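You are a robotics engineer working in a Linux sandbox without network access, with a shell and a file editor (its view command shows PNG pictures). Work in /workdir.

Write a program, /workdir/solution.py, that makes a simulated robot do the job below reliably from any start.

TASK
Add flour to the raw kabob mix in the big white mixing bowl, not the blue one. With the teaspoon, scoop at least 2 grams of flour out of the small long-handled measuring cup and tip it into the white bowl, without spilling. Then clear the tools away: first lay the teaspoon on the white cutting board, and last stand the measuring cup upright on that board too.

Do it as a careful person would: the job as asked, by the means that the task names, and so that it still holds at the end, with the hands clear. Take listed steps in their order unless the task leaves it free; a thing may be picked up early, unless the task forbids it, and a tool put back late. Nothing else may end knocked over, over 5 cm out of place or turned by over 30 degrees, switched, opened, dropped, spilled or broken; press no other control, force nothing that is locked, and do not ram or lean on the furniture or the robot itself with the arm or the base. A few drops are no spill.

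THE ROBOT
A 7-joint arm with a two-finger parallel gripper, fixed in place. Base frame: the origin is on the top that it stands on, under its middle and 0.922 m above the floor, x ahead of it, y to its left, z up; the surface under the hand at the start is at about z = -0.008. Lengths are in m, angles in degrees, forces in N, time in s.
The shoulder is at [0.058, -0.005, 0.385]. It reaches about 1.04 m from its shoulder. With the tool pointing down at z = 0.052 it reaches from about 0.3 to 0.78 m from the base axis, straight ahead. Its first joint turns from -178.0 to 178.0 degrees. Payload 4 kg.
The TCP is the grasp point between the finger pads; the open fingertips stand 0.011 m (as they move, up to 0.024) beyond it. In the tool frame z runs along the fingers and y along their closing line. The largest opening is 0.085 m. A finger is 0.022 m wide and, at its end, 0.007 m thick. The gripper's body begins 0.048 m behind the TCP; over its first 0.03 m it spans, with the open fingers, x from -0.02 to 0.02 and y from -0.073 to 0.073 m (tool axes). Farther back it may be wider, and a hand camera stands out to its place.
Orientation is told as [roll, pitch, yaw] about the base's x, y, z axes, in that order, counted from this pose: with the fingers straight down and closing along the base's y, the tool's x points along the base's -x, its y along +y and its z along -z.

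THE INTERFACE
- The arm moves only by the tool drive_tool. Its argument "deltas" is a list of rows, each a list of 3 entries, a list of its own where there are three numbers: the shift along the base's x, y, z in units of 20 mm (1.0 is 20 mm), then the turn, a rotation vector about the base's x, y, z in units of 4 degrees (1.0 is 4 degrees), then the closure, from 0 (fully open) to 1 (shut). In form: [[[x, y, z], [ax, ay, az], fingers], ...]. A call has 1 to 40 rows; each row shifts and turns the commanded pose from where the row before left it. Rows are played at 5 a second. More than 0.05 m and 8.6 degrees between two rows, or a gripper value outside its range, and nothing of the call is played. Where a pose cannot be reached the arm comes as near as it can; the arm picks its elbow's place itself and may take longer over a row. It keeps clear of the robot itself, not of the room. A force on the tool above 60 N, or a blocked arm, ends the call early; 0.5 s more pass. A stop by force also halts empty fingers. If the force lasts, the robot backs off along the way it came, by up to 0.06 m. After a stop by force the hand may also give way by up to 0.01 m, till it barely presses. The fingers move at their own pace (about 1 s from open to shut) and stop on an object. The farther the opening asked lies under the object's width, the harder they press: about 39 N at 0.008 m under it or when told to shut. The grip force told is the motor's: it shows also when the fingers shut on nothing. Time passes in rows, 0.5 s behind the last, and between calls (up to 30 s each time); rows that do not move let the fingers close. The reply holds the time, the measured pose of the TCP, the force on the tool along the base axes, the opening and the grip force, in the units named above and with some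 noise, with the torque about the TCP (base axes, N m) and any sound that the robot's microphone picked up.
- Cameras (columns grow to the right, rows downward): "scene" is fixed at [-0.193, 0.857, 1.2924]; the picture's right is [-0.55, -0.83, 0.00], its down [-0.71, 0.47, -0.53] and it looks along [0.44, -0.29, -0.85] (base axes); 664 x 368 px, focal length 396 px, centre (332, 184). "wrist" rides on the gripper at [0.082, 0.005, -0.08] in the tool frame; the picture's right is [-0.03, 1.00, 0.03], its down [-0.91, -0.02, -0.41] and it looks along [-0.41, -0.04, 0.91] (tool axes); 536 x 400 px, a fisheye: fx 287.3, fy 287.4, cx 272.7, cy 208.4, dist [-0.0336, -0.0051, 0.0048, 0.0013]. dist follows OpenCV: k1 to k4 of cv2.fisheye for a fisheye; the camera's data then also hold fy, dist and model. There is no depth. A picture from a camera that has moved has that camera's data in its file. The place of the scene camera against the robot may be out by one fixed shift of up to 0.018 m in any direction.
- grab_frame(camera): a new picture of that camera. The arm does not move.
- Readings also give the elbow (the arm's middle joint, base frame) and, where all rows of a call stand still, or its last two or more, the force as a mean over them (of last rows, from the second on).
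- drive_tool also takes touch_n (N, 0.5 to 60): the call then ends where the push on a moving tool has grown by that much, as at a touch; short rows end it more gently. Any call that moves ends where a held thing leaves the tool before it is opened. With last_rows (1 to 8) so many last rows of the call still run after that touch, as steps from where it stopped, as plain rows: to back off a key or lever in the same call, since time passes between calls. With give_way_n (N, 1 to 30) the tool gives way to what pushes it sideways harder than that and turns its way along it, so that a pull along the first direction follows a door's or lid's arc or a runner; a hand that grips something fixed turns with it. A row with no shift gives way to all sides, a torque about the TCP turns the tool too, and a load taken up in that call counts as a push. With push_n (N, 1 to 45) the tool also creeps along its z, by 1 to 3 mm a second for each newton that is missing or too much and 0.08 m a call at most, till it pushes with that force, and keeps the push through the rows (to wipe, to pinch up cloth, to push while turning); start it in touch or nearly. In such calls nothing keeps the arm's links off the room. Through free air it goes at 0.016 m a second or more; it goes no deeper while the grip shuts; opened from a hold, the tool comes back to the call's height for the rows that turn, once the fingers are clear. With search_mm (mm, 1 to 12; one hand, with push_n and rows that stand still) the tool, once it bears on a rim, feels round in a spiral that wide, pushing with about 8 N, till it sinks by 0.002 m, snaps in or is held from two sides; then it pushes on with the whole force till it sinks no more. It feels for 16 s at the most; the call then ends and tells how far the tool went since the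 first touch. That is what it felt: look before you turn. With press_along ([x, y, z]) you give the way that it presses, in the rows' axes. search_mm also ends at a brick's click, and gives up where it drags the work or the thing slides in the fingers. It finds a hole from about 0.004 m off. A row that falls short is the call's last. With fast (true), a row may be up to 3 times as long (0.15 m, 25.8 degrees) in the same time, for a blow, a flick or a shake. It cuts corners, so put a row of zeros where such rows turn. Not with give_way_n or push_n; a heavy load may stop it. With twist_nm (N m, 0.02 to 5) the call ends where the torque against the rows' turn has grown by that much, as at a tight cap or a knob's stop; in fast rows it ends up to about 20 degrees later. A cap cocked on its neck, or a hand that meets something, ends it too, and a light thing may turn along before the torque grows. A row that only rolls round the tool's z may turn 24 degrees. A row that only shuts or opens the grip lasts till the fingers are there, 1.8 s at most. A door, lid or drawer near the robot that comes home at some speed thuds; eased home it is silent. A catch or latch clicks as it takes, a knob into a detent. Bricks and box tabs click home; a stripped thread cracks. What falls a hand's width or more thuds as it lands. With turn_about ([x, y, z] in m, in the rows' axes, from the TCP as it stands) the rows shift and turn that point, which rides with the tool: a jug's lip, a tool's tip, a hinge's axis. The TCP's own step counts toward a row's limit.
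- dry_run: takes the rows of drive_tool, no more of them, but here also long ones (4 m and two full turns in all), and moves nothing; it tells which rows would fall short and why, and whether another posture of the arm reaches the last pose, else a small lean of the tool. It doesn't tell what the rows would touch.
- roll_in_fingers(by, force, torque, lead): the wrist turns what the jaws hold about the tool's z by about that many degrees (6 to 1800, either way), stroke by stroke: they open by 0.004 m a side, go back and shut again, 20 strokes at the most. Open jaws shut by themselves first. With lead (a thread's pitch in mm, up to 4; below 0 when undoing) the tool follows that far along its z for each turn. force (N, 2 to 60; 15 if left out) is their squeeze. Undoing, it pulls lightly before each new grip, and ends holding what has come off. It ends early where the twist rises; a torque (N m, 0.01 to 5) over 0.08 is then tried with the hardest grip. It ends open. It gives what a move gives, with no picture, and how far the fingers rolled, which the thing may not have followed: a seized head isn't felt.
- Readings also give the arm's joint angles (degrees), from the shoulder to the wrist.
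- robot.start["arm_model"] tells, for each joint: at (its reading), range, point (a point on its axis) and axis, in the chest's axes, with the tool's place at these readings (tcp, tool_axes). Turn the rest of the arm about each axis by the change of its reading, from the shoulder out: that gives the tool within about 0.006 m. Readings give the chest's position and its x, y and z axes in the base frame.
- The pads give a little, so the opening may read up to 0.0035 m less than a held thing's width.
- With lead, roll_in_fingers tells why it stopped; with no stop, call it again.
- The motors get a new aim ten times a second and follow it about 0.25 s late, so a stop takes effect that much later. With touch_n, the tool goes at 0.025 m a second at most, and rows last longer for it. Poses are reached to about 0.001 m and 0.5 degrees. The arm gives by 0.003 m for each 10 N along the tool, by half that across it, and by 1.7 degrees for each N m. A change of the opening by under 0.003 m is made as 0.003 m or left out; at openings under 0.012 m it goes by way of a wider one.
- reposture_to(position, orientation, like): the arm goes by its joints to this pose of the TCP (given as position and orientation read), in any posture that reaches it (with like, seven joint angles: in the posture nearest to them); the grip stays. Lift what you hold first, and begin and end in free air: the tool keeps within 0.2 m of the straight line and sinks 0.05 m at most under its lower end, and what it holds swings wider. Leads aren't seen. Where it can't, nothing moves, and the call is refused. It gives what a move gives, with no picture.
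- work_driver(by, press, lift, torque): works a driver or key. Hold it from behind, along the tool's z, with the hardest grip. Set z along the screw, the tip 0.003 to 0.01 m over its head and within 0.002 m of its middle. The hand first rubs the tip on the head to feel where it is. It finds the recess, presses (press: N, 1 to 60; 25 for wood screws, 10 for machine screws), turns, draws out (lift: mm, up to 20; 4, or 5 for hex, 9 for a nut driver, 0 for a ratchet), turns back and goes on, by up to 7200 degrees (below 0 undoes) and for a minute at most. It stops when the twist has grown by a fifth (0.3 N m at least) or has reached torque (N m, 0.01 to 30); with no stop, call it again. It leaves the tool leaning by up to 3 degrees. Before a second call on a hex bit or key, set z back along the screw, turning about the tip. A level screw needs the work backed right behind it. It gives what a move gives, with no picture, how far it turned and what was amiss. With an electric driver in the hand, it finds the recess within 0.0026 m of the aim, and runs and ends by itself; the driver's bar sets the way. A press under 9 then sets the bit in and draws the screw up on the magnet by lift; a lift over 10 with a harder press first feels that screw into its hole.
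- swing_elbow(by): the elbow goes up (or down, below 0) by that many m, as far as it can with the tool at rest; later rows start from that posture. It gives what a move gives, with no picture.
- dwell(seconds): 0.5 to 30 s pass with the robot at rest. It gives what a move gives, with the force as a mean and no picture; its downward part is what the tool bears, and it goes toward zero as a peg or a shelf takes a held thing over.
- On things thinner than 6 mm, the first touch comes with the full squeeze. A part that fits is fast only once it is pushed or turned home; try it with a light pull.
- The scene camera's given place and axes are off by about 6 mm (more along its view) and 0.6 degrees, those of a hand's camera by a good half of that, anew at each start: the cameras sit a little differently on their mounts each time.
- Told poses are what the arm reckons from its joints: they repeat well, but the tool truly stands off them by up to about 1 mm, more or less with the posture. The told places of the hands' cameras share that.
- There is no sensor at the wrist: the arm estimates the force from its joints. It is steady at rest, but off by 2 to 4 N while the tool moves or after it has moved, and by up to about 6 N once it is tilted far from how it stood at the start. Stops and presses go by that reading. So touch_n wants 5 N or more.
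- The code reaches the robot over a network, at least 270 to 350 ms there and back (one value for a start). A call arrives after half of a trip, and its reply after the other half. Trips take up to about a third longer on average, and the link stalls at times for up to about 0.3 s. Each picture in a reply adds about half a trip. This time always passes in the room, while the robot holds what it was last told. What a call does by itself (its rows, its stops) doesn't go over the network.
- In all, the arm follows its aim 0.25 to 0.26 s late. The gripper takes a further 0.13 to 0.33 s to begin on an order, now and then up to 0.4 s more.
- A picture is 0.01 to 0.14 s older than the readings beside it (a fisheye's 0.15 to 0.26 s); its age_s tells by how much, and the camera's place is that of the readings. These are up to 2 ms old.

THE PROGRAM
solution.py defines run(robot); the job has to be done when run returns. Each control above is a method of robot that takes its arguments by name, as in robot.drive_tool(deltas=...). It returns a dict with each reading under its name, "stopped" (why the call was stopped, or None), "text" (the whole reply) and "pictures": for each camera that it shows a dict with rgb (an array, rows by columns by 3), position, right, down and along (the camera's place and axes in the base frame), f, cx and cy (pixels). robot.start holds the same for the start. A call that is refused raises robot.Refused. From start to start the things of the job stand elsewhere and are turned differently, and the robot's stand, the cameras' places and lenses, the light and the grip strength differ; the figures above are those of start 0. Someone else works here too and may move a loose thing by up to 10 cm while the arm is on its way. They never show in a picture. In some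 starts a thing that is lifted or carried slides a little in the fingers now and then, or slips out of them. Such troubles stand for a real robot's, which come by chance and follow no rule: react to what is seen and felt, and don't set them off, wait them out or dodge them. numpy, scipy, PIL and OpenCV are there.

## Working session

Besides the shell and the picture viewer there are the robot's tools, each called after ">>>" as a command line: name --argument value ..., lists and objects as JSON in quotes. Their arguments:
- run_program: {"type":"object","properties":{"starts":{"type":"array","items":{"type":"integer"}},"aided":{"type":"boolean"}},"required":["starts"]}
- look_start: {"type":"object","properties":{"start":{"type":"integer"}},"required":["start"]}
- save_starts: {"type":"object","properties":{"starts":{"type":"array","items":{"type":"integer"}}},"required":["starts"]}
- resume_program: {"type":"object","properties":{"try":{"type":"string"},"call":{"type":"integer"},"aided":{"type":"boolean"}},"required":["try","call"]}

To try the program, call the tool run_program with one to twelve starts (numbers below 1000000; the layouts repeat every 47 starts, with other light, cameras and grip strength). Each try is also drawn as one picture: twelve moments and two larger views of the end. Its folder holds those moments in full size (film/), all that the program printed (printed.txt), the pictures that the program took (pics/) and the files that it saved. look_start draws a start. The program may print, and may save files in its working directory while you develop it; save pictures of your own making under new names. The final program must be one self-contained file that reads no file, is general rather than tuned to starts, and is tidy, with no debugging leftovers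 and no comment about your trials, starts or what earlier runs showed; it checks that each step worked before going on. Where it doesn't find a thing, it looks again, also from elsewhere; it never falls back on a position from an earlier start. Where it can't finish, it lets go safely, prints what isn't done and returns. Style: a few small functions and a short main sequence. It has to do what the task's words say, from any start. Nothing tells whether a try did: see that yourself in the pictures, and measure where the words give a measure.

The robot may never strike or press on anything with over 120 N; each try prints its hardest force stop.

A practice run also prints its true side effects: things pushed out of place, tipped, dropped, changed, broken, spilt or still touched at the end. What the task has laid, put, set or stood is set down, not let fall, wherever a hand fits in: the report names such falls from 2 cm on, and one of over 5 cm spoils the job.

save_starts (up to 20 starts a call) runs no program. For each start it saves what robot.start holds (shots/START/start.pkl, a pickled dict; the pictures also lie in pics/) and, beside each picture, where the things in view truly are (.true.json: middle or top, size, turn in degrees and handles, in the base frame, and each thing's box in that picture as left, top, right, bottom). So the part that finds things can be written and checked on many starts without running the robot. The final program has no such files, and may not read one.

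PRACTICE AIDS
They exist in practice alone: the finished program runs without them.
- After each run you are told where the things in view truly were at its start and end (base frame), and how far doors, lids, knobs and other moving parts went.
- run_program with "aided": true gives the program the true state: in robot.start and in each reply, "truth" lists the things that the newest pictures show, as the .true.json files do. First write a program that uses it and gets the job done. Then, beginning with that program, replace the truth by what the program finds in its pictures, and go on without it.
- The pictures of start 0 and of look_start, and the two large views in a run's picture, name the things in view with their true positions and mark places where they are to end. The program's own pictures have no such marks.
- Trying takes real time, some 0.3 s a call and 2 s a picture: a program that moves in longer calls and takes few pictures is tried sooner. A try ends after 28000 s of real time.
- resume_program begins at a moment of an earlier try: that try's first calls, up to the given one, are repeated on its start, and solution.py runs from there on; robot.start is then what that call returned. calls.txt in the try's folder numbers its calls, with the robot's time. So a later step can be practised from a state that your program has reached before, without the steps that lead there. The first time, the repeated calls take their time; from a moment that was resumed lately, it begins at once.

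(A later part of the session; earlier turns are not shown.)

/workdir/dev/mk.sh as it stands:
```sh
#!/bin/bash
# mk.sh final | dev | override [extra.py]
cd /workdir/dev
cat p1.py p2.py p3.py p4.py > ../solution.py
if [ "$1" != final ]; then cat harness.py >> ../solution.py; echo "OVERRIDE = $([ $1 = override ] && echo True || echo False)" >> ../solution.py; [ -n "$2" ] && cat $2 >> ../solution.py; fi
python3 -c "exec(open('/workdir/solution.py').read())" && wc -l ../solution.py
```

```bash
cd /workdir && sed -n 1,300p dev/p4.py
```

```text
# ---------------------------------------------------------------- the job

LEAST_GRAMS, ENOUGH_GRAMS, AMPLE_GRAMS = 2.0, 2.9, 3.5
ON_EDGE = 0.004  # The fingers shut farther than this on a spoon that has rolled onto its side.
BOARD_TOP = frame(z=0.011)
APPROACH = frame(z=np.array([0.06, 0]))
# Where the counter is looked at (board axes), from how far, and with what turn, lean and tilt of the camera.
SURVEY = [(0.05, -0.03, 0.42, -15, -10, 0), (0.36, -0.04, 0.33, 45, 0, 22), (0.42, -0.22, 0.33, 25, 15, -22),
          (0.50, -0.02, 0.33, -10, -25, 0), (0.45, -0.16, 0.33, -45, 0, 22), (0.75, -0.10, 0.42, -60, -10, -10)]
# The same for a thing that has left its place, counted from there.
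SECOND_LOOK = [(0, 0.07, 0.34, 30, 0, 15), (0, 0, 0.34, 0, -25, 0), (0, -0.07, 0.34, -30, 0, -15)]
# The spoon's tip through the cup: mm ahead of the cup's axis, mm over its foot, and the spoon's pitch.
SCOOP = np.array([[-3, 62, 58], [-4, 25, 60], [-3, 5, 60], [10, 5.5, 49], [23, 6, 39], [26, 16, 30], [28, 30, 17],
                  [28, 48, 2], [20, 66, -5]])


class Thing:
    """A thing's outline, how to look for it, how far that may be off, and how it was last seen to lie."""

    def __init__(self, name, shape, headings, blur, slack=0.0):
        self.name, self.shape, self.headings, self.blur, self.slack = name, shape, headings, blur, slack
        self.at, self.size, self.roll, self.contrast, self.lost = None, 1.0, 0.0, 1.0, True

    @property
    def pitch(self):
        return -np.degrees(np.arcsin(self.at[2, 0]))

    @property
    def leans(self):
        return abs(self.pitch) > 5

    def points(self):
        return apply(self.at, np.concatenate(self.shape) * self.size)

    def footprints(self, places):
        return apply(places, np.concatenate(self.shape)[::3] * [1, 1, 0])


def spoon_grips(lean, roll=0, heading=0):
    """Hand frames, in the spoon's axes, that pinch the handle with the fingertips' rear corners on the counter."""
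    return frame(-0.009, 0, abs(roll) / 3000, heading, 0, roll) @ frame(-0.011, pitch=-lean) @ frame(0.011, 0, 0.0235)


class Job:
    def __init__(self, robot):
        self.robot, self.arm = robot, Arm(robot)
        self.spoon = Thing("teaspoon", SPOON, range(0, 360, 3), 0.75)
        self.cup = Thing("measuring cup", CUP, range(0, 360, 3), 1.0)
        self.bowl = Thing("white bowl", BOWL, [0], 2.5, slack=0.01)
        self.arm.obstacles = [self.cup, self.bowl]
        self.eye, = apply(inv(self.arm.hand), [robot.start["pictures"]["wrist"]["position"]])
        self.mount, self.board = np.eye(4), None
        self.held = self.hold = self.taken_from = None
        self.spoon_is_full = self.spoon_is_floury = self.flour_sticks = False
        self.grams, self.furrows, self.blocked_grips = 0.0, [], []

    # Looking

    def snap(self, load_hidden=True):
        view = View(self.robot.grab_frame(camera="wrist")["pictures"]["wrist"], self.mount, self.arm.outline())
        if self.held:
            self.held.at = self.arm.hand @ inv(self.hold)
            if load_hidden:
                view.hide(self.held.points(), 0.006)
        return view

    def look_at(self, place, distance, turn, lean=0, tilt=0):
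        """A view of the place, from as near to that side as the hand can get."""
        turns, leans, tilts = choices(range(-120, 121, 15), range(-30, 31, 5), range(-30, 31, 10))
        hands = (frame(*place[:3, 3], self.arm.outward(place), lean + leans, tilt + tilts)
                 @ frame(0, 0, distance, turn + turns, -12) @ frame(*-self.eye))
        with suppress(Trouble):
            self.arm.travel(hands[self.arm.best(hands, abs(turns) * 0.0002 + np.hypot(leans, tilts) * 0.001), 0])
        return self.snap()

    def scan(self):
        return [self.look_at(self.arm.counter @ frame(x, y), *how) for x, y, *how in SURVEY]

    def survey(self):
        """Finds the board, learns the counter's height and the camera's mount, and looks for the things."""
        for swing in (0, 20, -40):
            if swing:
                self.arm.drive(frame(heading=swing) @ self.arm.aim)
            scene = View(self.robot.grab_frame(camera="scene")["pictures"]["scene"])
            views = [scene, self.snap()] if swing else [scene]
            board = find_board(views, (frame(), (-1.2, 1.2), (-1.2, 1.2)), range(0, 180, 2))
            if board is not None:
                break
        else:
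            raise Trouble("the cutting board is not to be seen")
        self.arm.counter = board
        views = self.scan()
        self.mount, height = calibrate(views, grid(board, (0.24, 0.7), (-0.4, 0.15), 0.001))
        for view in views:
            view.camera = view.told @ self.mount
        closer = find_board(views[:1], (board @ frame(z=height) @ BOARD_TOP, (-0.4, 0.4), (-0.4, 0.4)), range(-10, 11))
        self.arm.counter = board @ frame(z=height) if closer is None else closer @ inv(BOARD_TOP)
        for thing in (self.bowl, self.cup, self.spoon):
            self.spot(thing, views)

    def candidates(self, thing, views, within):
        """Likely frames on the counter. For a thing that has left its place: those near it, also on bare board."""
        zone = self.arm.counter, (0.22, 0.9 if thing is self.bowl else 0.75), (-0.42, 0.19)
        frames = search(views, thing.shape, zone, thing.headings, thing.blur)
        if thing.at is None:
            return frames[:6]
        groups = [frames]
        if self.board:
            zone = self.board.top, (-0.2, 0.2), (-0.16, 0.12)
            frames = search(views, thing.shape, zone, thing.headings, thing.blur)
            groups.append(frames[self.board.depth(self.board.bare, frames[:, :3, 3]) > 0.006])
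        return [at for frames in groups for at in frames[norm(frames[:, :2, 3] - thing.at[:2, 3], axis=1) < within][:4]]

    def spoon_is_over_cup(self):
        spoon, cup = self.spoon.at, self.cup.at
        return spoon is not None and cup is not None and norm((inv(cup) @ spoon @ frame(0.05))[:2, 3]) < 0.06

    def doubt(self, thing, at):
        """What is taken off a score where the edge of the counter, the board or the bowl may pass for the thing."""
        on_edge = self.arm.footing([at[:3, 3]])[0] < 0.01 or abs((inv(self.arm.counter) @ at)[0, 3] - 0.2) < 0.035
        on_bowl = thing is not self.bowl and self.bowl.at is not None and norm((at - self.bowl.at)[:2, 3]) < 0.13
        return 0.06 * (on_edge or on_bowl)

    def spot(self, thing, views, within=np.inf, least=0.16):
        """Whether the views show the thing anywhere, and a spoon that was lost over the cup also on its rim."""
        spread = np.array([0.002, 0.002, 0, 2 * (thing is not self.bowl), 0, 0, 0.012]) * max(thing.blur, 1)
        found = [fit(views, thing.shape, at, 1.0, spread, thing.blur) for at in self.candidates(thing, views, within)]
        if thing is self.spoon and self.spoon_is_over_cup():
            found += fits_on_rim(views, self.cup.at, bearing(thing.at[:, 0]), thing.size)
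        found = [(score - self.doubt(thing, at), at, size) for score, at, size in found]
        for score, at, size in sorted(found, key=lambda result: -result[0]):
            if score > least and not (thing is self.bowl and is_blue(views, apply(at, np.concatenate(BOWL)))):
                thing.at, thing.size, thing.lost = at, size, False
                return True
        return False

    def seek(self, thing):
        """Looks round the thing's last place, then all over. If it has not moved, it counts as hard to see."""
        thing.lost, last = True, thing.at
        if thing is self.spoon:
            thing.shape = SPOON
        if last is not None:
            place = frame(*last[:2, 3], self.arm.counter[2, 3], self.arm.outward(last))
            views = [self.look_at(place @ frame(x, y), *how) for x, y, *how in SECOND_LOOK]
            if self.spot(thing, views, within=0.15, least=0.2) and norm(thing.at[:3, 3] - last[:3, 3]) < 0.004:
                thing.contrast *= 0.7
        if thing.lost and not self.spot(thing, self.scan()):
            raise Trouble(f"the {thing.name} is not to be seen")
        if thing is self.spoon and not thing.leans:
            self.see_face()

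    def see_face(self):
        """Looks at the spoon from both of its sides to tell whether it lies face up or face down."""
        spoon = self.spoon
        x, y, _ = unit(bearing(spoon.at[:, 1]) - self.arm.outward(spoon.at))
        views = [self.look_at(spoon.at, 0.28, 0, side * x, -side * y) for side in (30, -30)]
        up, down = (fit(views, shape, spoon.at, spoon.size, [0.004, 0.004, 0, 3, 0, 8, 0.01], 1)
                    for shape in (SPOON, FACE_DOWN))
        spoon.shape = FACE_DOWN if down[0] > up[0] + 0.05 else SPOON

    def check(self, thing, view):
        """Whether the thing is seen about where it is thought to be. If so, its frame is made more exact."""
        if thing is self.bowl:
            shape, spread, least = BOWL, [0.01, 0.01, 0, 0, 0, 0, 0], 0.22
        elif thing is self.cup:
            halves = [np.concatenate(CUP[side::2]) for side in (0, 1)]
            shape, spread, least = halves, [0.004, 0.004, 0, 3, 0, 0, 0], 0.22
        elif thing.leans:
            shape, spread, least = HANDLE, [0.003, 0.003, 0, 2, 0, 0, 0], 0.11
        else:
            shape, spread, least = thing.shape, [0.003, 0.003, 0, 2, 0, 10, 0.015], 0.14
        score, at, size = fit([view], shape, thing.at, thing.size, spread, max(thing.blur, 1))
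        if score < least * thing.contrast:
            return False
        thing.at = frame(*at[:3, 3], bearing(at[:, 0]), thing.pitch) @ frame(y=-0.008 * at[2, 1])
        thing.size, thing.roll = size, np.degrees(at[2, 1])
        return True

    def insist(self, thing):
        thing.lost = not self.check(thing, self.snap())
        if thing.lost:
            raise Trouble(f"the {thing.name} is not where it was")

    def check_hold(self, view):
        """Whether the spoon is seen about where the fingers should hold it. If so, the hold is made more exact."""
        self.check_gap()
        spread = [0.007, 0.001, 0.0007, 1, 1.2, 2, 0]
        score, at, _ = fit([view], [np.concatenate(HEAD)], self.spoon.at, self.spoon.size, spread, 1)
        if score > 0.17:
            self.spoon.at, self.hold = at, inv(at) @ self.arm.hand
        return score > 0.17

    def see_board(self):
        """Maps the bare part of the board. The cup is put back first, since it would hide the board."""
        if self.held is self.cup:
            self.put_down(self.taken_from)
        top = self.arm.counter @ BOARD_TOP
        self.board = Board(top, [self.look_at(top @ frame(x, -0.07), 0.34, -15) for x in (-0.08, 0.1)])

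    # Taking and putting down

    def check_gap(self):
        if self.arm.is_empty:
            raise Trouble("the fingers are empty")

    def reach_for(self, thing, grip):
        """Brings the open hand over the thing, looks again, and returns the hand frame for the grip."""
        self.arm.travel(APPROACH[0] @ thing.at @ grip)
        self.insist(thing)
        return thing.at @ grip

    def lift(self, thing):
        """Shuts the fingers on the thing between them and lifts it."""
        self.arm.grip(0)
        if self.arm.is_empty:
            thing.at, thing.lost = None, True
            raise Trouble(f"the fingers shut on no {thing.name}")
        hold = inv(thing.at) @ self.arm.hand
        self.held, self.hold, self.taken_from = thing, hold @ frame(y=inv(hold)[1, 3]), thing.at
        self.arm.obstacles = [other for other in (self.cup, self.bowl) if other is not thing]
        self.arm.drive(APPROACH[0] @ self.arm.aim, shift=0.008)
        self.check_gap()

    def carry(self, hand):
        """Takes the load to the hand frame in a low arc over the counter or, if none is free, up and across."""
        arm, direct = self.arm, self.arm.between(self.arm.aim, hand, 16, by_wrist=False)
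        out, up = choices(np.arange(0, 0.13, 0.02), np.arange(0, 0.13, 0.03))
        bulge, swing = np.sin(np.linspace(0, np.pi, 17)), np.radians(arm.outward(direct))
        ways = (frame(out * bulge * np.cos(swing), out * bulge * np.sin(swing), up * bulge) @ direct)[:, 1:]
        load = self.held.footprints(ways @ inv(self.hold))
        passes = clearance(load, arm.obstacles).min((1, 2)) > 0.01
        free = passes & (arm.room(ways).min(1) > 0) & (arm.strain(ways) < 10)
        cost = np.ravel(up + 0.3 * out) - 3 * np.minimum(arm.footing(load.mean(2)).min(1), 0.04)
        if free.any():
            arm.drive(*ways[free][np.argmin(cost[free])], shift=0.025)
        else:
            arm.travel(hand)
        self.check_gap()

    def free_places(self, thing):
        """Frames for the thing on the counter beside the board, with costs that favour the near and roomy ones."""
        x, y, heading = choices(np.arange(0.27, 0.62, 0.03), np.arange(-0.3, 0.1, 0.03), range(0, 360, 15))
        places = self.arm.counter @ frame(x, y, 0, heading)
        points = thing.footprints(places[:, 0])
        others = clearance(points, [self.cup if thing is self.spoon else self.spoon]) - 0.015
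        bowl, stand = norm(points - self.bowl.at[:3, 3], axis=-1) - 0.14, norm(points, axis=-1) - 0.24
        board = apply(inv(self.arm.counter), points)[..., 0] - 0.23
        clear = np.min([others, bowl, stand, board, self.arm.footing(points) / 3], (0, 2))
        cost = 0.03 * norm(places[:, 0, :3, 3] - thing.at[:3, 3], axis=1) - 2 * np.minimum(clear, 0.025)
        return places[clear > 0], cost[clear > 0]

    def let_go(self):
        """Opens the fingers a little, draws them straight up if they are low, and opens them wide."""
        self.arm.grip(self.arm.gap + 0.014)
        self.held, self.arm.obstacles = None, [self.cup, self.bowl]
        self.spoon_is_full = self.spoon_is_floury = False
        self.arm.drive(frame(z=np.clip(0.11 - self.arm.height, 0, 0.06)) @ self.arm.aim, shift=0.012)
        self.arm.grip(OPEN)

    def put_down(self, place, on_board=False):
        """Sets the held thing down by feel, draws the fingers up and sees that it stays there."""
        thing, hand = self.held, place @ self.hold
        self.carry(APPROACH[0] @ hand)
        if on_board and not self.board.is_unchanged(self.snap()):
            self.board = None
            raise Trouble("the board is not as it was")
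        self.arm.lower(hand)
        thing.at = place
        self.let_go()
        if not self.check(thing, self.snap()):
            self.seek(thing)
        if norm(thing.at[:3, 3] - place[:3, 3]) > 0.025:
            raise Trouble(f"the {thing.name} did not stay where it was put")

    def level_spoon(self, grip, grips):
        """If the spoon lies rolled, presses lightly on the flat end of its handle. Returns whether it did."""
        presses = self.spoon.at @ frame(-0.04, 0, 0.004) @ grips[:, 0]
        change = abs(grips - grip).max((1, 2, 3)) + self.arm.crowding(presses) + (self.arm.room(presses) <= 0)
        rolled = abs(self.spoon.roll) > 6 and self.spoon.shape is SPOON
        if not rolled or change.min() > 0.5 or self.arm.footing(self.spoon.points()).min() < 0:
            return False
        above, press = APPROACH[0] @ self.spoon.at @ grip, presses[change.argmin()]
        self.arm.drive(above, shift=0.016)
        self.arm.grip(0.003)
        self.arm.drive(frame(z=0.014) @ press, shift=0.012)
        self.arm.lower(press)
        self.arm.opening = 0.05
        self.arm.drive(frame(z=0.03) @ press, above, shift=0.016)
        self.insist(self.spoon)
        return True

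    def straddle_spoon(self, grip):
        """Lowers the half-open fingers round the handle and sees that it is still between them."""
        hand = self.spoon.at @ grip
        self.arm.grip(0.024)
        self.arm.drive(frame(z=0.018) @ hand, shift=0.012)
        blocked = self.arm.drive(hand, shift=0.005, touch_n=8) if self.spoon.leans else self.arm.lower(hand) > 0.005
        if blocked:
            self.blocked_grips.append(grip)
            raise Trouble("the fingers came down on something")
```

```bash
cd /workdir && sed -n 300,600p dev/p4.py
```

```text
            raise Trouble("the fingers came down on something")
        self.arm.drive(frame(z=0.0007) @ self.arm.aim)
        self.insist(self.spoon)

    def draw_spoon_in(self):
        """Hooks the fingertips behind the spoon, draws it nearer and looks where it has come to lie."""
        side, lean = choices((-90, 90), range(20, 56, 5))
        corners = frame([0.025, 0.025, -0.05], 0, [0.06, 0, 0], 0, -lean)
        ways = self.spoon.at @ frame(0.005, heading=side) @ corners @ frame(0.011, 0, 0.0235)
        above, behind, nearer = ways[self.arm.best(ways, 0.0005 * lean + self.arm.distance(ways[:, 2:]))]
        self.arm.grip(0.024)
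        self.arm.travel(above)
        over_counter = frame(z=self.arm.lower(behind) + 0.002)
        self.spoon.lost = True
        self.arm.creep(over_counter @ behind, over_counter @ nearer)
        self.arm.drive(over_counter @ behind, above, shift=0.012)
        self.arm.grip(OPEN)
        self.seek(self.spoon)

    def ways_to_pinch(self):
        """Grips and their costs. Best is from behind or, for a spoon that has to be turned over, aslant from a side."""
        lean, roll, heading = choices(range(4, 41, 4), (0, -4, 4, -10, 10), (0, 180))
        grips = frame(z=-0.007 * self.spoon.leans) @ spoon_grips(lean, roll, heading)
        awkward = (lean < 24) | (abs(roll) > 4) | (heading > 0)
        cost = 0.2 * awkward + 0.001 * abs(lean - np.where(awkward, 16, 32)) + 0.003 * abs(roll)
        if self.spoon.shape is SPOON:
            return grips, cost
        lean, roll, heading = choices((0, 8), (35, -35), (0, 180))
        return np.r_[grips, frame(-0.025) @ spoon_grips(lean, roll, heading)], np.r_[cost, 0.002 * lean - 0.3]

    def take_spoon(self):
        grips, cost = self.ways_to_pinch()
        for _ in range(3):
            room = self.arm.room(APPROACH @ self.spoon.at @ grips).min(1)
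            if room.max() < 0.003 and self.arm.distance(self.spoon.at) > 0.76:
                self.draw_spoon_in()
        cost += sum(0.25 * (abs(grips - blocked).max((2, 3)) < 0.15) for blocked in self.blocked_grips)
        hands = self.spoon.at @ grips
        grip = grips[self.arm.best(APPROACH @ hands, cost + self.arm.crowding(hands)), 0]
        self.reach_for(self.spoon, grip)
        self.level_spoon(grip, grips)
        self.straddle_spoon(grip)
        if self.level_spoon(grip, grips):
            self.straddle_spoon(grip)
        self.spoon_is_floury, self.blocked_grips = self.spoon.leans, []
        self.lift(self.spoon)
        if self.spoon_is_floury:
            self.empty_spoon()

    def empty_spoon(self):
        """Tips back into the cup what the spoon has taken up from lying in it, or in a scoop that was cut short."""
        self.spoon_is_floury = False
        turn, = choices(range(-120, 121, 15))
        heading = bearing(self.spoon.at[:, 0]) + np.linspace(0, 1, 12) * turn
        ways = frame(*self.cup.at[:3, 3] + 0.06 * UP, heading, np.linspace(self.spoon.pitch, 78, 12)) @ self.tip()
        self.arm.drive(*ways[self.arm.best(ways, abs(turn) * 0.0002)], shift=0.01, turn=4)

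    def spoon_is_well_held(self):
        """Whether the fingers hold the handle from behind, at the right place and by its edges."""
        off = abs(self.hold @ inv(spoon_grips(32)) - np.eye(4))
        level = self.arm.gap > ON_EDGE and abs(self.spoon.roll) < 10 and self.spoon.shape is SPOON
        return level and (off[:3, 3] < [0.012, 0.005, 0.005]).all() and off.max() < 0.25

    def turn_spoon(self):
        """Lays the held spoon on a clear part of the counter, so that it can be taken with the best grip."""
        places, cost = self.free_places(self.spoon)
        grip = spoon_grips(32) if self.spoon.shape is SPOON else spoon_grips(0, 35)
        ways = np.concatenate([APPROACH @ places @ self.hold, APPROACH @ places @ grip], 1)
        self.put_down(places[self.arm.best(ways, cost + self.arm.crowding(ways[:, 1::2]).max(1)), 0])
        if self.spoon.shape is FACE_DOWN:
            self.see_face()

    def right_spoon(self):
        """Lays a spoon that the fingers hold on its side down close by, rolled so that it settles face up."""
        slant = np.degrees(self.hold[2, 1] * np.sign(self.hold[1, 1]))
        side = np.sign(self.spoon.roll - slant) * (-1 if self.spoon.shape is SPOON else 1)
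        self.hold = frame(z=0.01, roll=30 * side - slant) @ frame(z=-0.01) @ self.hold
        self.spoon.roll, self.spoon.shape = 0, SPOON
        places, cost = self.free_places(self.spoon)
        ways = APPROACH @ places @ self.hold
        moved = norm(self.spoon.footprints(places[:, 0]) - self.spoon.footprints(self.spoon.at), axis=-1).max(1)
        self.put_down(places[self.arm.best(ways, cost + 0.5 * moved + self.arm.crowding(ways[:, 1])), 0])
        self.see_face()

    def hold_spoon(self):
        """Takes the spoon unless it is held, and anew if it has rolled onto its side in the fingers."""
        for _ in range(3):
            if not self.held:
                self.take_spoon()
            if self.arm.gap > ON_EDGE:
                return
            self.right_spoon()
        raise Trouble("the teaspoon keeps rolling in the fingers")

    def plan_cup(self, grips, places, cost, on_board):
        """The grip and the place that cost little, keep the hand upright and leave room round the fingers."""
        place, grip = np.indices((len(places), len(grips))).reshape(2, -1)
        hands = places[place] @ grips[grip]
        cost = 0.05 * norm(hands[:, 0, :2, 2], axis=1) + cost[place]
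        if on_board:
            fingers = apply(hands[:, 0], [[0, 0.042, -0.01], [0, -0.042, -0.01]])
            cost -= 2 * np.minimum(self.board.depth(self.board.open, fingers).min(1), 0.018)
        best = self.arm.best(hands if self.held else np.concatenate([self.cup.at @ grips[grip], hands], 1), cost)
        return grips[grip[best], 0], places[place[best], 0]

    def move_cup(self, places, cost, on_board=False):
        """Takes the cup round its body and stands it in the best of the places."""
        if not self.held:
            side, heading, lean = choices((0, 180), (0, -22, 22, -45, 45), range(-24, 25, 6))
            grip, _ = self.plan_cup(frame(0, 0, 0.028, side + heading, lean), places, cost, on_board)
            hand = self.reach_for(self.cup, grip)
            self.arm.creep(frame(z=0.04) @ hand, hand)
            self.insist(self.cup)
            self.lift(self.cup)
        _, place = self.plan_cup(self.hold[None, None], places, cost, on_board)
        self.put_down(place, on_board)

    # Spooning

    def tip(self):
        """The hand's frame in the axes of the spoon's tip."""
        return frame(-0.07 * self.spoon.size, 0, -0.011) @ self.hold

    def scoop(self):
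        """Draws the spoon through the flour and lifts it out level. Returns False if it is held too badly for that."""
        arm = self.arm
        turn, roll, swing = choices(range(-140, 141, 10), (0, 8, 16, 24), (0, 25))
        x, z, pitch = (np.interp(np.linspace(0, 8, 33), range(9), column) for column in SCOOP.T)
        steep, side = np.clip(pitch / 35, 0, 1), np.sign(turn)
        tips = (frame(heading=arm.outward(self.cup.at) + turn - side * swing * (1 - steep))
                @ frame(x * self.cup.size / 1000, 0, z / 1000, 0, pitch)
                @ frame(z=-0.003, roll=-side * roll * steep) @ frame(z=0.003))
        dug_out = sum(np.maximum(50 - abs(turn - furrow), 0) for furrow in self.furrows)
        cost = roll * 0.0015 + swing * 0.0002 + dug_out * 0.0004
        best = arm.best(frame(*self.cup.at[:3, 3]) @ tips[:, ::4] @ self.tip(), cost, per_strain=0.001)
        arm.travel(frame(*self.cup.at[:3, 3]) @ tips[best, 0] @ self.tip())
        if not (self.check_hold(self.snap(load_hidden=False)) and self.spoon_is_well_held()):
            return False
        self.insist(self.cup)
        self.furrows.append(turn[best])
        hands = frame(*self.cup.at[:3, 3]) @ tips[best] @ self.tip()
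        arm.creep(*hands[:5])
        self.spoon_is_floury = True
        arm.drive(*hands[5:], shift=0.005, turn=2.5)
        return True

    def way_to_pour(self):
        """Hand frames that carry the level spoon over the bowl, and those that then tip it."""
        arm, out = self.arm, self.arm.outward(self.bowl.at)
        turn, roll, swing, short, steeper = choices(range(-140, 141, 20), range(-60, 61, 30), range(-80, 81, 40),
                                                    (0, 0.03, -0.03), (0, 12, 24) if self.flour_sticks else [0])
        share = np.linspace(0, 1, 9)
        height = np.interp(share, [0, 0.25, 0.6, 1], [0.165, 0.15, 0.105, 0.095]) + steeper * share / 1000
        pitch = share * (83 + steeper - roll ** 2 / 225) - 5
        tips = frame(-short, 0, height, turn + swing * share, pitch, roll * share)
        pour = frame(*self.bowl.at[:3, 3], out) @ tips @ self.tip()
        raised = frame(z=pour[0, 0, 2, 3] - arm.aim[2, 3]) @ arm.aim
        carry = arm.between(raised, pour[:, 0], 6)[:, 1:]
        twist = arm.polar(pour[:, :1])[3] - arm.polar(raised)[3]
        cost = abs(roll) * 0.0002 + (abs(swing) + abs(twist)) * 0.0001 + abs(short) * 0.3 - steeper * 0.002
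        pour = pour[arm.best(np.concatenate([carry, pour], 1), cost, per_strain=0.001)]
        return [raised, pour[0]], pour

    def pour(self):
        """Carries the flour to the bowl, tips it in and sees how much has left the spoon and how much sticks to it."""
        carry, pour = self.way_to_pour()
        self.arm.drive(*carry, shift=0.014, turn=4)
        view, aimed_at = self.snap(load_hidden=False), self.bowl.at
        self.check_hold(view)
        if not self.check(self.bowl, view):
            self.arm.drive(self.arm.aloft(self.arm.aim), shift=0.014)
            self.spot(self.bowl, [view, self.snap()])
            raise Trouble("the white bowl is not where it was")
        if norm(self.bowl.at[:3, 3] - aimed_at[:3, 3]) < 0.012:
            full = self.heap_colours(view)
            self.arm.drive(*pour[1:], shift=0.012, turn=5)
            self.arm.drive(*[frame(z=0.015) @ pour[-1], pour[-1]] * 3, *pour[::-1])
            self.check_gap()
            gone, left = weigh(full, self.heap_colours(self.snap()))
            self.grams += 0 if self.flour_sticks else gone
            self.spoon_is_full = self.flour_sticks = left > gone and not self.flour_sticks

    def heap_colours(self, view):
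        return view.colours(grid(self.spoon.at @ frame(z=0.016), (0.015, 0.08), (-0.018, 0.018), 0.0005))[0]

    # The steps

    def make_room(self):
        """Stands the cup elsewhere if it is too near the arm, or too far from it, to scoop from."""
        if self.held or not 0.35 < self.arm.distance(self.cup.at) < 0.8:
            places, cost = self.free_places(self.cup)
            distance = self.arm.distance(places[:, 0])
            handy = (0.375 < distance) & (distance < 0.7)
            self.move_cup(places[handy], cost[handy])

    def add_flour(self):
        for _ in range(16):
            if self.spoon_is_full:
                self.pour()
            elif not self.held or self.arm.gap <= ON_EDGE:
                self.hold_spoon()
            elif self.grams >= (AMPLE_GRAMS if self.spoon_is_well_held() else ENOUGH_GRAMS):
                break
            elif self.spoon_is_well_held() and self.scoop():
                self.spoon_is_full, self.spoon_is_floury = True, False
            else:
                self.turn_spoon()
        if self.grams < LEAST_GRAMS or self.spoon_is_full:
            raise Trouble("the spoon brings up too little")

    def lay_spoon(self):
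        """Lays the spoon on bare board, toward the far end, which leaves the near end to the cup."""
        self.hold_spoon()
        x, y, heading = choices(np.arange(-0.18, 0.14, 0.01), np.arange(-0.14, 0, 0.01), range(0, 360, 10))
        places = self.board.top @ frame(x, y, 0, heading)
        with_fingers = np.r_[np.concatenate(SPOON)[::4], [[-0.015, 0.02, 0], [-0.015, -0.02, 0]]]
        clear = self.board.depth(self.board.bare, apply(places[:, 0], with_fingers)).min(1)
        cost = 0.1 * x[:, 0] - 3 * np.minimum(clear, 0.022)
        places, cost = places[clear > 0], cost[clear > 0]
        self.put_down(places[self.arm.best(APPROACH @ places @ self.hold, cost), 0], on_board=True)
        self.board = None

    def stand_cup(self):
        x, y, heading = choices(np.arange(-0.14, 0.14, 0.02), np.arange(-0.14, -0.06, 0.006), range(0, 360, 15))
        places = self.board.top @ frame(x, y, 0, heading)
        foot_and_handle = apply(places[:, 0], [[0, 0, 0], [0.06, 0, 0], [0.095, 0, 0]])
        clear = (self.board.depth(self.board.bare, foot_and_handle) - [0.03, 0.005, 0]).min(1)
        self.move_cup(places[clear > 0], -3 * np.minimum(clear[clear > 0], 0.018), on_board=True)

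    def get_ready(self, things):
        """Frees the hand unless it holds something, and looks for those of the things whose place is not known."""
        if self.held:
            self.arm.grip(0)
            self.held.at, self.held.lost = self.arm.hand @ inv(self.hold), self.arm.is_empty
        if not self.held or self.held.lost:
            self.let_go()
        if self.spoon_is_floury:
            self.empty_spoon()
        for thing in things:
            if thing.lost:
                self.seek(thing)
        if not self.board:
            self.see_board()

    def attempt(self, step, *things):
        """Does a step that needs the things, anew after each trouble. Returns whether it worked in the end."""
        deadline = self.arm.reading["time_s"] + 1500
        for _ in range(14):
            try:
                if things:
                    self.get_ready(things)
                step()
                return True
            except (Trouble, self.robot.Refused) as trouble:
                print("Trouble:", trouble)
            if self.arm.reading["time_s"] > deadline:
                break
        self.withdraw()
        return False

    def withdraw(self):
        """Puts back what is still held, or else sets it down right below, and lifts the hand clear."""
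        with suppress(Trouble):
            if self.held:
                self.put_down(self.taken_from)
        with suppress(Trouble):
            if self.held and self.arm.drive(frame(z=-self.arm.height) @ self.arm.aim, shift=0.005, touch_n=7):
                self.let_go()
            if self.arm.counter is not None:
                self.arm.rise()


def run(robot):
    job = Job(robot)
    if not job.attempt(job.survey):
        print("Not done: the whole job")
        return
    job.attempt(job.make_room, job.bowl, job.cup, job.spoon)
    if not job.attempt(job.add_flour, job.bowl, job.cup, job.spoon):
        print("Not done: adding the flour")
    if not job.attempt(job.lay_spoon, job.spoon):
        print("Not done: laying the teaspoon on the board")
    if not job.attempt(job.stand_cup, job.cup):
        print("Not done: standing the cup on the board")
    job.withdraw()
```

```bash
cd /workdir/dev && cat dry.py | head -70; echo ---; time python3 dry.py '[36,44]' '[2]'; time python3 dry.py '[25]' '[3]'
```

```text
from off import *
import off, traceback
class FB(Board):
    def __init__(s,top,spoon=None):
        s.top=top; P=grid(np.eye(4),*zip(-s.HALF,s.HALF),s.STEP); x,y=P[...,0],P[...,1]
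        s.bare=(x>-.195)&(x<.15)&(y>-.155)&((y<-.065)|((x<-.1)&(y<0)))
        if spoon is not None:
            for p in apply(inv(top),spoon): s.bare&=np.hypot(x-p[0],y-p[1])>.006
        s.open=s.bare|(y<-.14)
    def is_unchanged(s,v): return True
def dry(n,seed=0,verbose=False):
    j=layout(n); a=j.arm; B=a.counter; out=[]; rng=np.random.default_rng(seed*100+n); worst=[9]
    if seed:
        th=[j.spoon,j.spoon,j.cup,j.bowl][seed%4]; at0=th.at
        for _ in range(200):
            th.at=frame(*(unit(rng.uniform(0,360))*rng.uniform(.05,.1)))@at0
            q=apply(inv(B),th.points()); oth=np.concatenate([t.points() for t in (j.spoon,j.cup,j.bowl) if t is not th])
            if q[:,0].min()>.22 and q[:,0].max()<.95 and np.maximum(q[:,0]-.29,q[:,1]+.17).min()>0 and norm((th.points()[:,None]-oth)[...,:2],axis=-1).min()>.02 and norm(j.cup.at[:2,3]-j.bowl.at[:2,3])>.17 and norm(th.at[:2,3])>.28: break
        else: th.at=at0
    def setp(h):
        hd,p,r=Rotation.from_matrix(h[:3,:3]).as_euler('ZYX',degrees=True)
        a.reading=dict(a.reading,position=h[:3,3],orientation=[-r,-p,hd-180],stopped=None); a.aim=h; return a.reading
    wr=lambda H:(H@frame(z=a.links[2]))[...,:3,3]
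    def note(w):
        u,v,z=apply(inv(B),w).T; worst[0]=min(worst[0],np.maximum(.13-v,.5-z).min()-.046)
    def drive(*H,**k):
        for h in H:
            W=a.between(a.aim,h,8); note(wr(W)); sp=norm(wr(W)-a.shoulder,axis=-1)
            if sp.max()>.736 or sp.min()<.245: out.append('REACH:%s:%.3f-%.3f'%([s.name for s in traceback.extract_stack()][-2],sp.min(),sp.max()))
            setp(h)
        if j.held:
            f=min(a.footing(j.held.footprints(h@inv(j.hold)).mean(0)[None])[0] for h in H)
            if f<.015: out.append('VOID:%s:%d'%([s.name for s in traceback.extract_stack()][-2],f*1000))
        return False
    def rep(position,orientation,like):
        h=frame(*position,orientation[2]+180,-orientation[1],-orientation[0]); w=np.array([wr(x)-a.shoulder for x in (a.aim,h)])
        pol=np.linspace(*np.c_[norm(w[:,:2],axis=1),bearing(w),w[:,2]],12); note(np.array([r*unit(b)+z*UP for r,b,z in pol])+a.shoulder)
        if j.held and 'carry' in [s.name for s in traceback.extract_stack()]: out.append('high')
        if norm(wr(h)-a.shoulder)>.736: out.append('REPREACH')
        return setp(h)
    a.drive=drive; j.robot.reposture_to=rep
    a.lower=lambda h:(setp(h),0)[1]
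    a.grip=lambda o:(a.reading.update(finger_gap=max(o,.007)),setattr(a,'opening',o))
    j.snap=lambda **k:None; j.check=lambda *x:True; j.check_hold=lambda v:True; j.heap_colours=lambda v:None; off.weigh=lambda *x:(None,(1.3,0))[1]; TT=[]; w0=j.way_to_pour
    def w1():
        c,p=w0(); TT.append(int(np.degrees(np.arccos((p[-1]@inv(j.hold))[2,2])))); return c,p
    j.way_to_pour=w1
    def sb():
        top=B@BOARD_TOP; [j.look_at(top@frame(x,-.07),.34,-15) for x in (-.08,.1)]; j.board=FB(top,j.spoon.points())
    j.see_board=sb
    b0=a.best
    def best(ways,cost,**k):
        i=b0(ways,cost,**k); nm=traceback.extract_stack()[-2].name
        if nm!='look_at': out.append('%s:%d'%(nm[:4]+nm[-2:],a.room(ways[i]).min()*1000)+('(q6 %d)'%a.posture(ways[i])[5].min() if a.posture(ways[i])[5].min()<5 else ''))
        return i
    a.best=best
    for t in (j.spoon,j.cup,j.bowl): t.lost=False
    try:
        j.scan()
        for st in (j.make_room,j.add_flour,j.lay_spoon,j.stand_cup):
            j.get_ready(()); st()
            if st==j.make_room: out.append('cup r %.2f %s'%(a.distance(j.cup.at),(inv(B)@j.cup.at)[:2,3].round(2)))
        j.withdraw()
    except Trouble as e: out.append('FAIL %s %s'%([s.name for s in traceback.extract_tb(e.__traceback__)][-3],e))
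    print(n,seed,'cupb %.3f'%worst[0],' '.join(out),np.ravel(j.furrows),flush=True)
if __name__=='__main__':
    from multiprocessing import Pool
    cv2.setNumThreads(1)
    with Pool(2) as p: p.starmap(dry,[(n,s) for s in eval(sys.argv[2]) for n in eval(sys.argv[1])],1)
---
36 2 cupb 0.182 cup r 0.75 [ 0.54 -0.01] takeon:17 FAIL scoop the hand has no room []
44 2 cupb 0.246 FAIL plan_cup the hand has no room []
25 3 cupb 0.174 cup r 0.74 [0.53 0.01] takeon:17 FAIL scoop the hand has no room []
real	0m3.897s
user	0m3.985s
sys	0m0.527s

real	0m1.129s
user	0m1.228s
sys	0m0.093s
```

```bash
cd /workdir/dev && head -30 off.py && cp p4.py /tmp/p4.keep && sed -i 's/slack=0.01)/slack=0.0)/' p4.py && python3 dry.py '[36,44]' '[2]'; python3 dry.py '[25]' '[3]'; cp /tmp/p4.keep p4.py; grep -n "slack" p?.py
```

```text
exec(open('/workdir/dev/p1.py').read()+open('/workdir/dev/p2.py').read()+open('/workdir/dev/p3.py').read()+open('/workdir/dev/p4.py').read())
import pickle,glob,sys,time
np.set_printoptions(precision=3,suppress=True,linewidth=200)
from mont import montage
def load(r): return pickle.load(open((r if '/' in r else '/workdir/runs/'+r)+'/log.pkl','rb'))
def view(l,mount=None):
    v=View(l['pic'],l['mount'] if mount is None else mount); v.clear=np.float32(np.unpackbits(l['clear']).reshape(v.clear.shape)); return v
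def true(l,n):
    t=l['truth'][{'spoon':'teaspoon','cup':'measuring cup of flour','bowl':'mixing bowl'}[n]]; s=t['size'][0]/(.252 if n=='bowl' else .14)
    return frame(*t['centre'][:2],t['foot_top_z'][0],t['yaw'])@frame(-.0345*s*(n=='cup')),s
def draw(v,pts,k=1,im=None,col=(0,255,0)):
    im=cv2.resize(v.picture['rgb'],None,fx=k,fy=k,interpolation=cv2.INTER_CUBIC) if im is None else im
    for p in v.project(pts): cv2.circle(im,tuple(int(round((c+.5)*k-.5)) for c in p),1 if k>1 else 0,col,-1)
    return im
def label(im,t): return cv2.putText(np.ascontiguousarray(np.uint8(im)),str(t),(3,13),0,0.45,(255,255,0))
import json
class Fake:
    class Refused(Exception): pass
    def __init__(s,n): s.start=pickle.load(open(f'/workdir/shots/{n}/start.pkl','rb'))
def layout(n):
    """A job with the true places of a saved start."""
    T=[]
    for f in glob.glob(f'/workdir/shots/{n}/pics/*.true.json'):
        J=json.load(open(f)); T+=J if isinstance(J,list) else J['things']
    l=dict(truth={t['name']:t for t in T}); j=Job(Fake(n)); j.arm.counter=board_of(l)
    for th,k in ((j.spoon,'spoon'),(j.cup,'cup'),(j.bowl,'bowl')): th.at,th.size=true(l,k)
    return j
def board_of(l):
    t=l['truth']['cutting board']; B=frame(*t['centre'][:2],t['foot_top_z'][0],t['yaw'])
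    return B@frame(heading=180) if inv(B)[1,3]>0 else B
44 2 cupb 0.246 FAIL plan_cup the hand has no room []
36 2 cupb 0.108 cup r 0.75 [ 0.54 -0.01] takeon:17 scooop:2 way_ur:50 scooop:1 way_ur:39 scooop:2 way_ur:50 lay_on:29 planup:2 planup:31 high [-60. -70. -60.]
25 3 cupb 0.174 cup r 0.74 [0.53 0.01] takeon:17 FAIL scoop the hand has no room []
p3.py:20:    for top, slack in ((top, thing.slack) for thing in things if thing.at is not None for top in thing.points()[::2]):
p3.py:21:        nearest = np.minimum(nearest, norm(np.maximum(points - top, [-np.inf, -np.inf, 0]), axis=-1) - slack)
p4.py:20:    def __init__(self, name, shape, headings, blur, slack=0.0):
p4.py:21:        self.name, self.shape, self.headings, self.blur, self.slack = name, shape, headings, blur, slack
p4.py:49:        self.bowl = Thing("white bowl", BOWL, [0], 2.5, slack=0.01)
```

```bash
cd /workdir && dev/mk.sh final && cp solution.py dev/final_v2.py && awk 'length>120' solution.py | wc -l && grep -n "open(\|truth\|pickle\|import " solution.py; python3 -m pyflakes solution.py 2>&1 | head
```

```text
1111 ../solution.py
0
7:from contextlib import suppress
8:from itertools import product
10:import cv2
11:import numpy as np
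12:from numpy.linalg import inv, norm
13:from scipy import ndimage
14:from scipy.optimize import least_squares
15:from scipy.spatial.transform import Rotation
python3.13: No module named pyflakes
```

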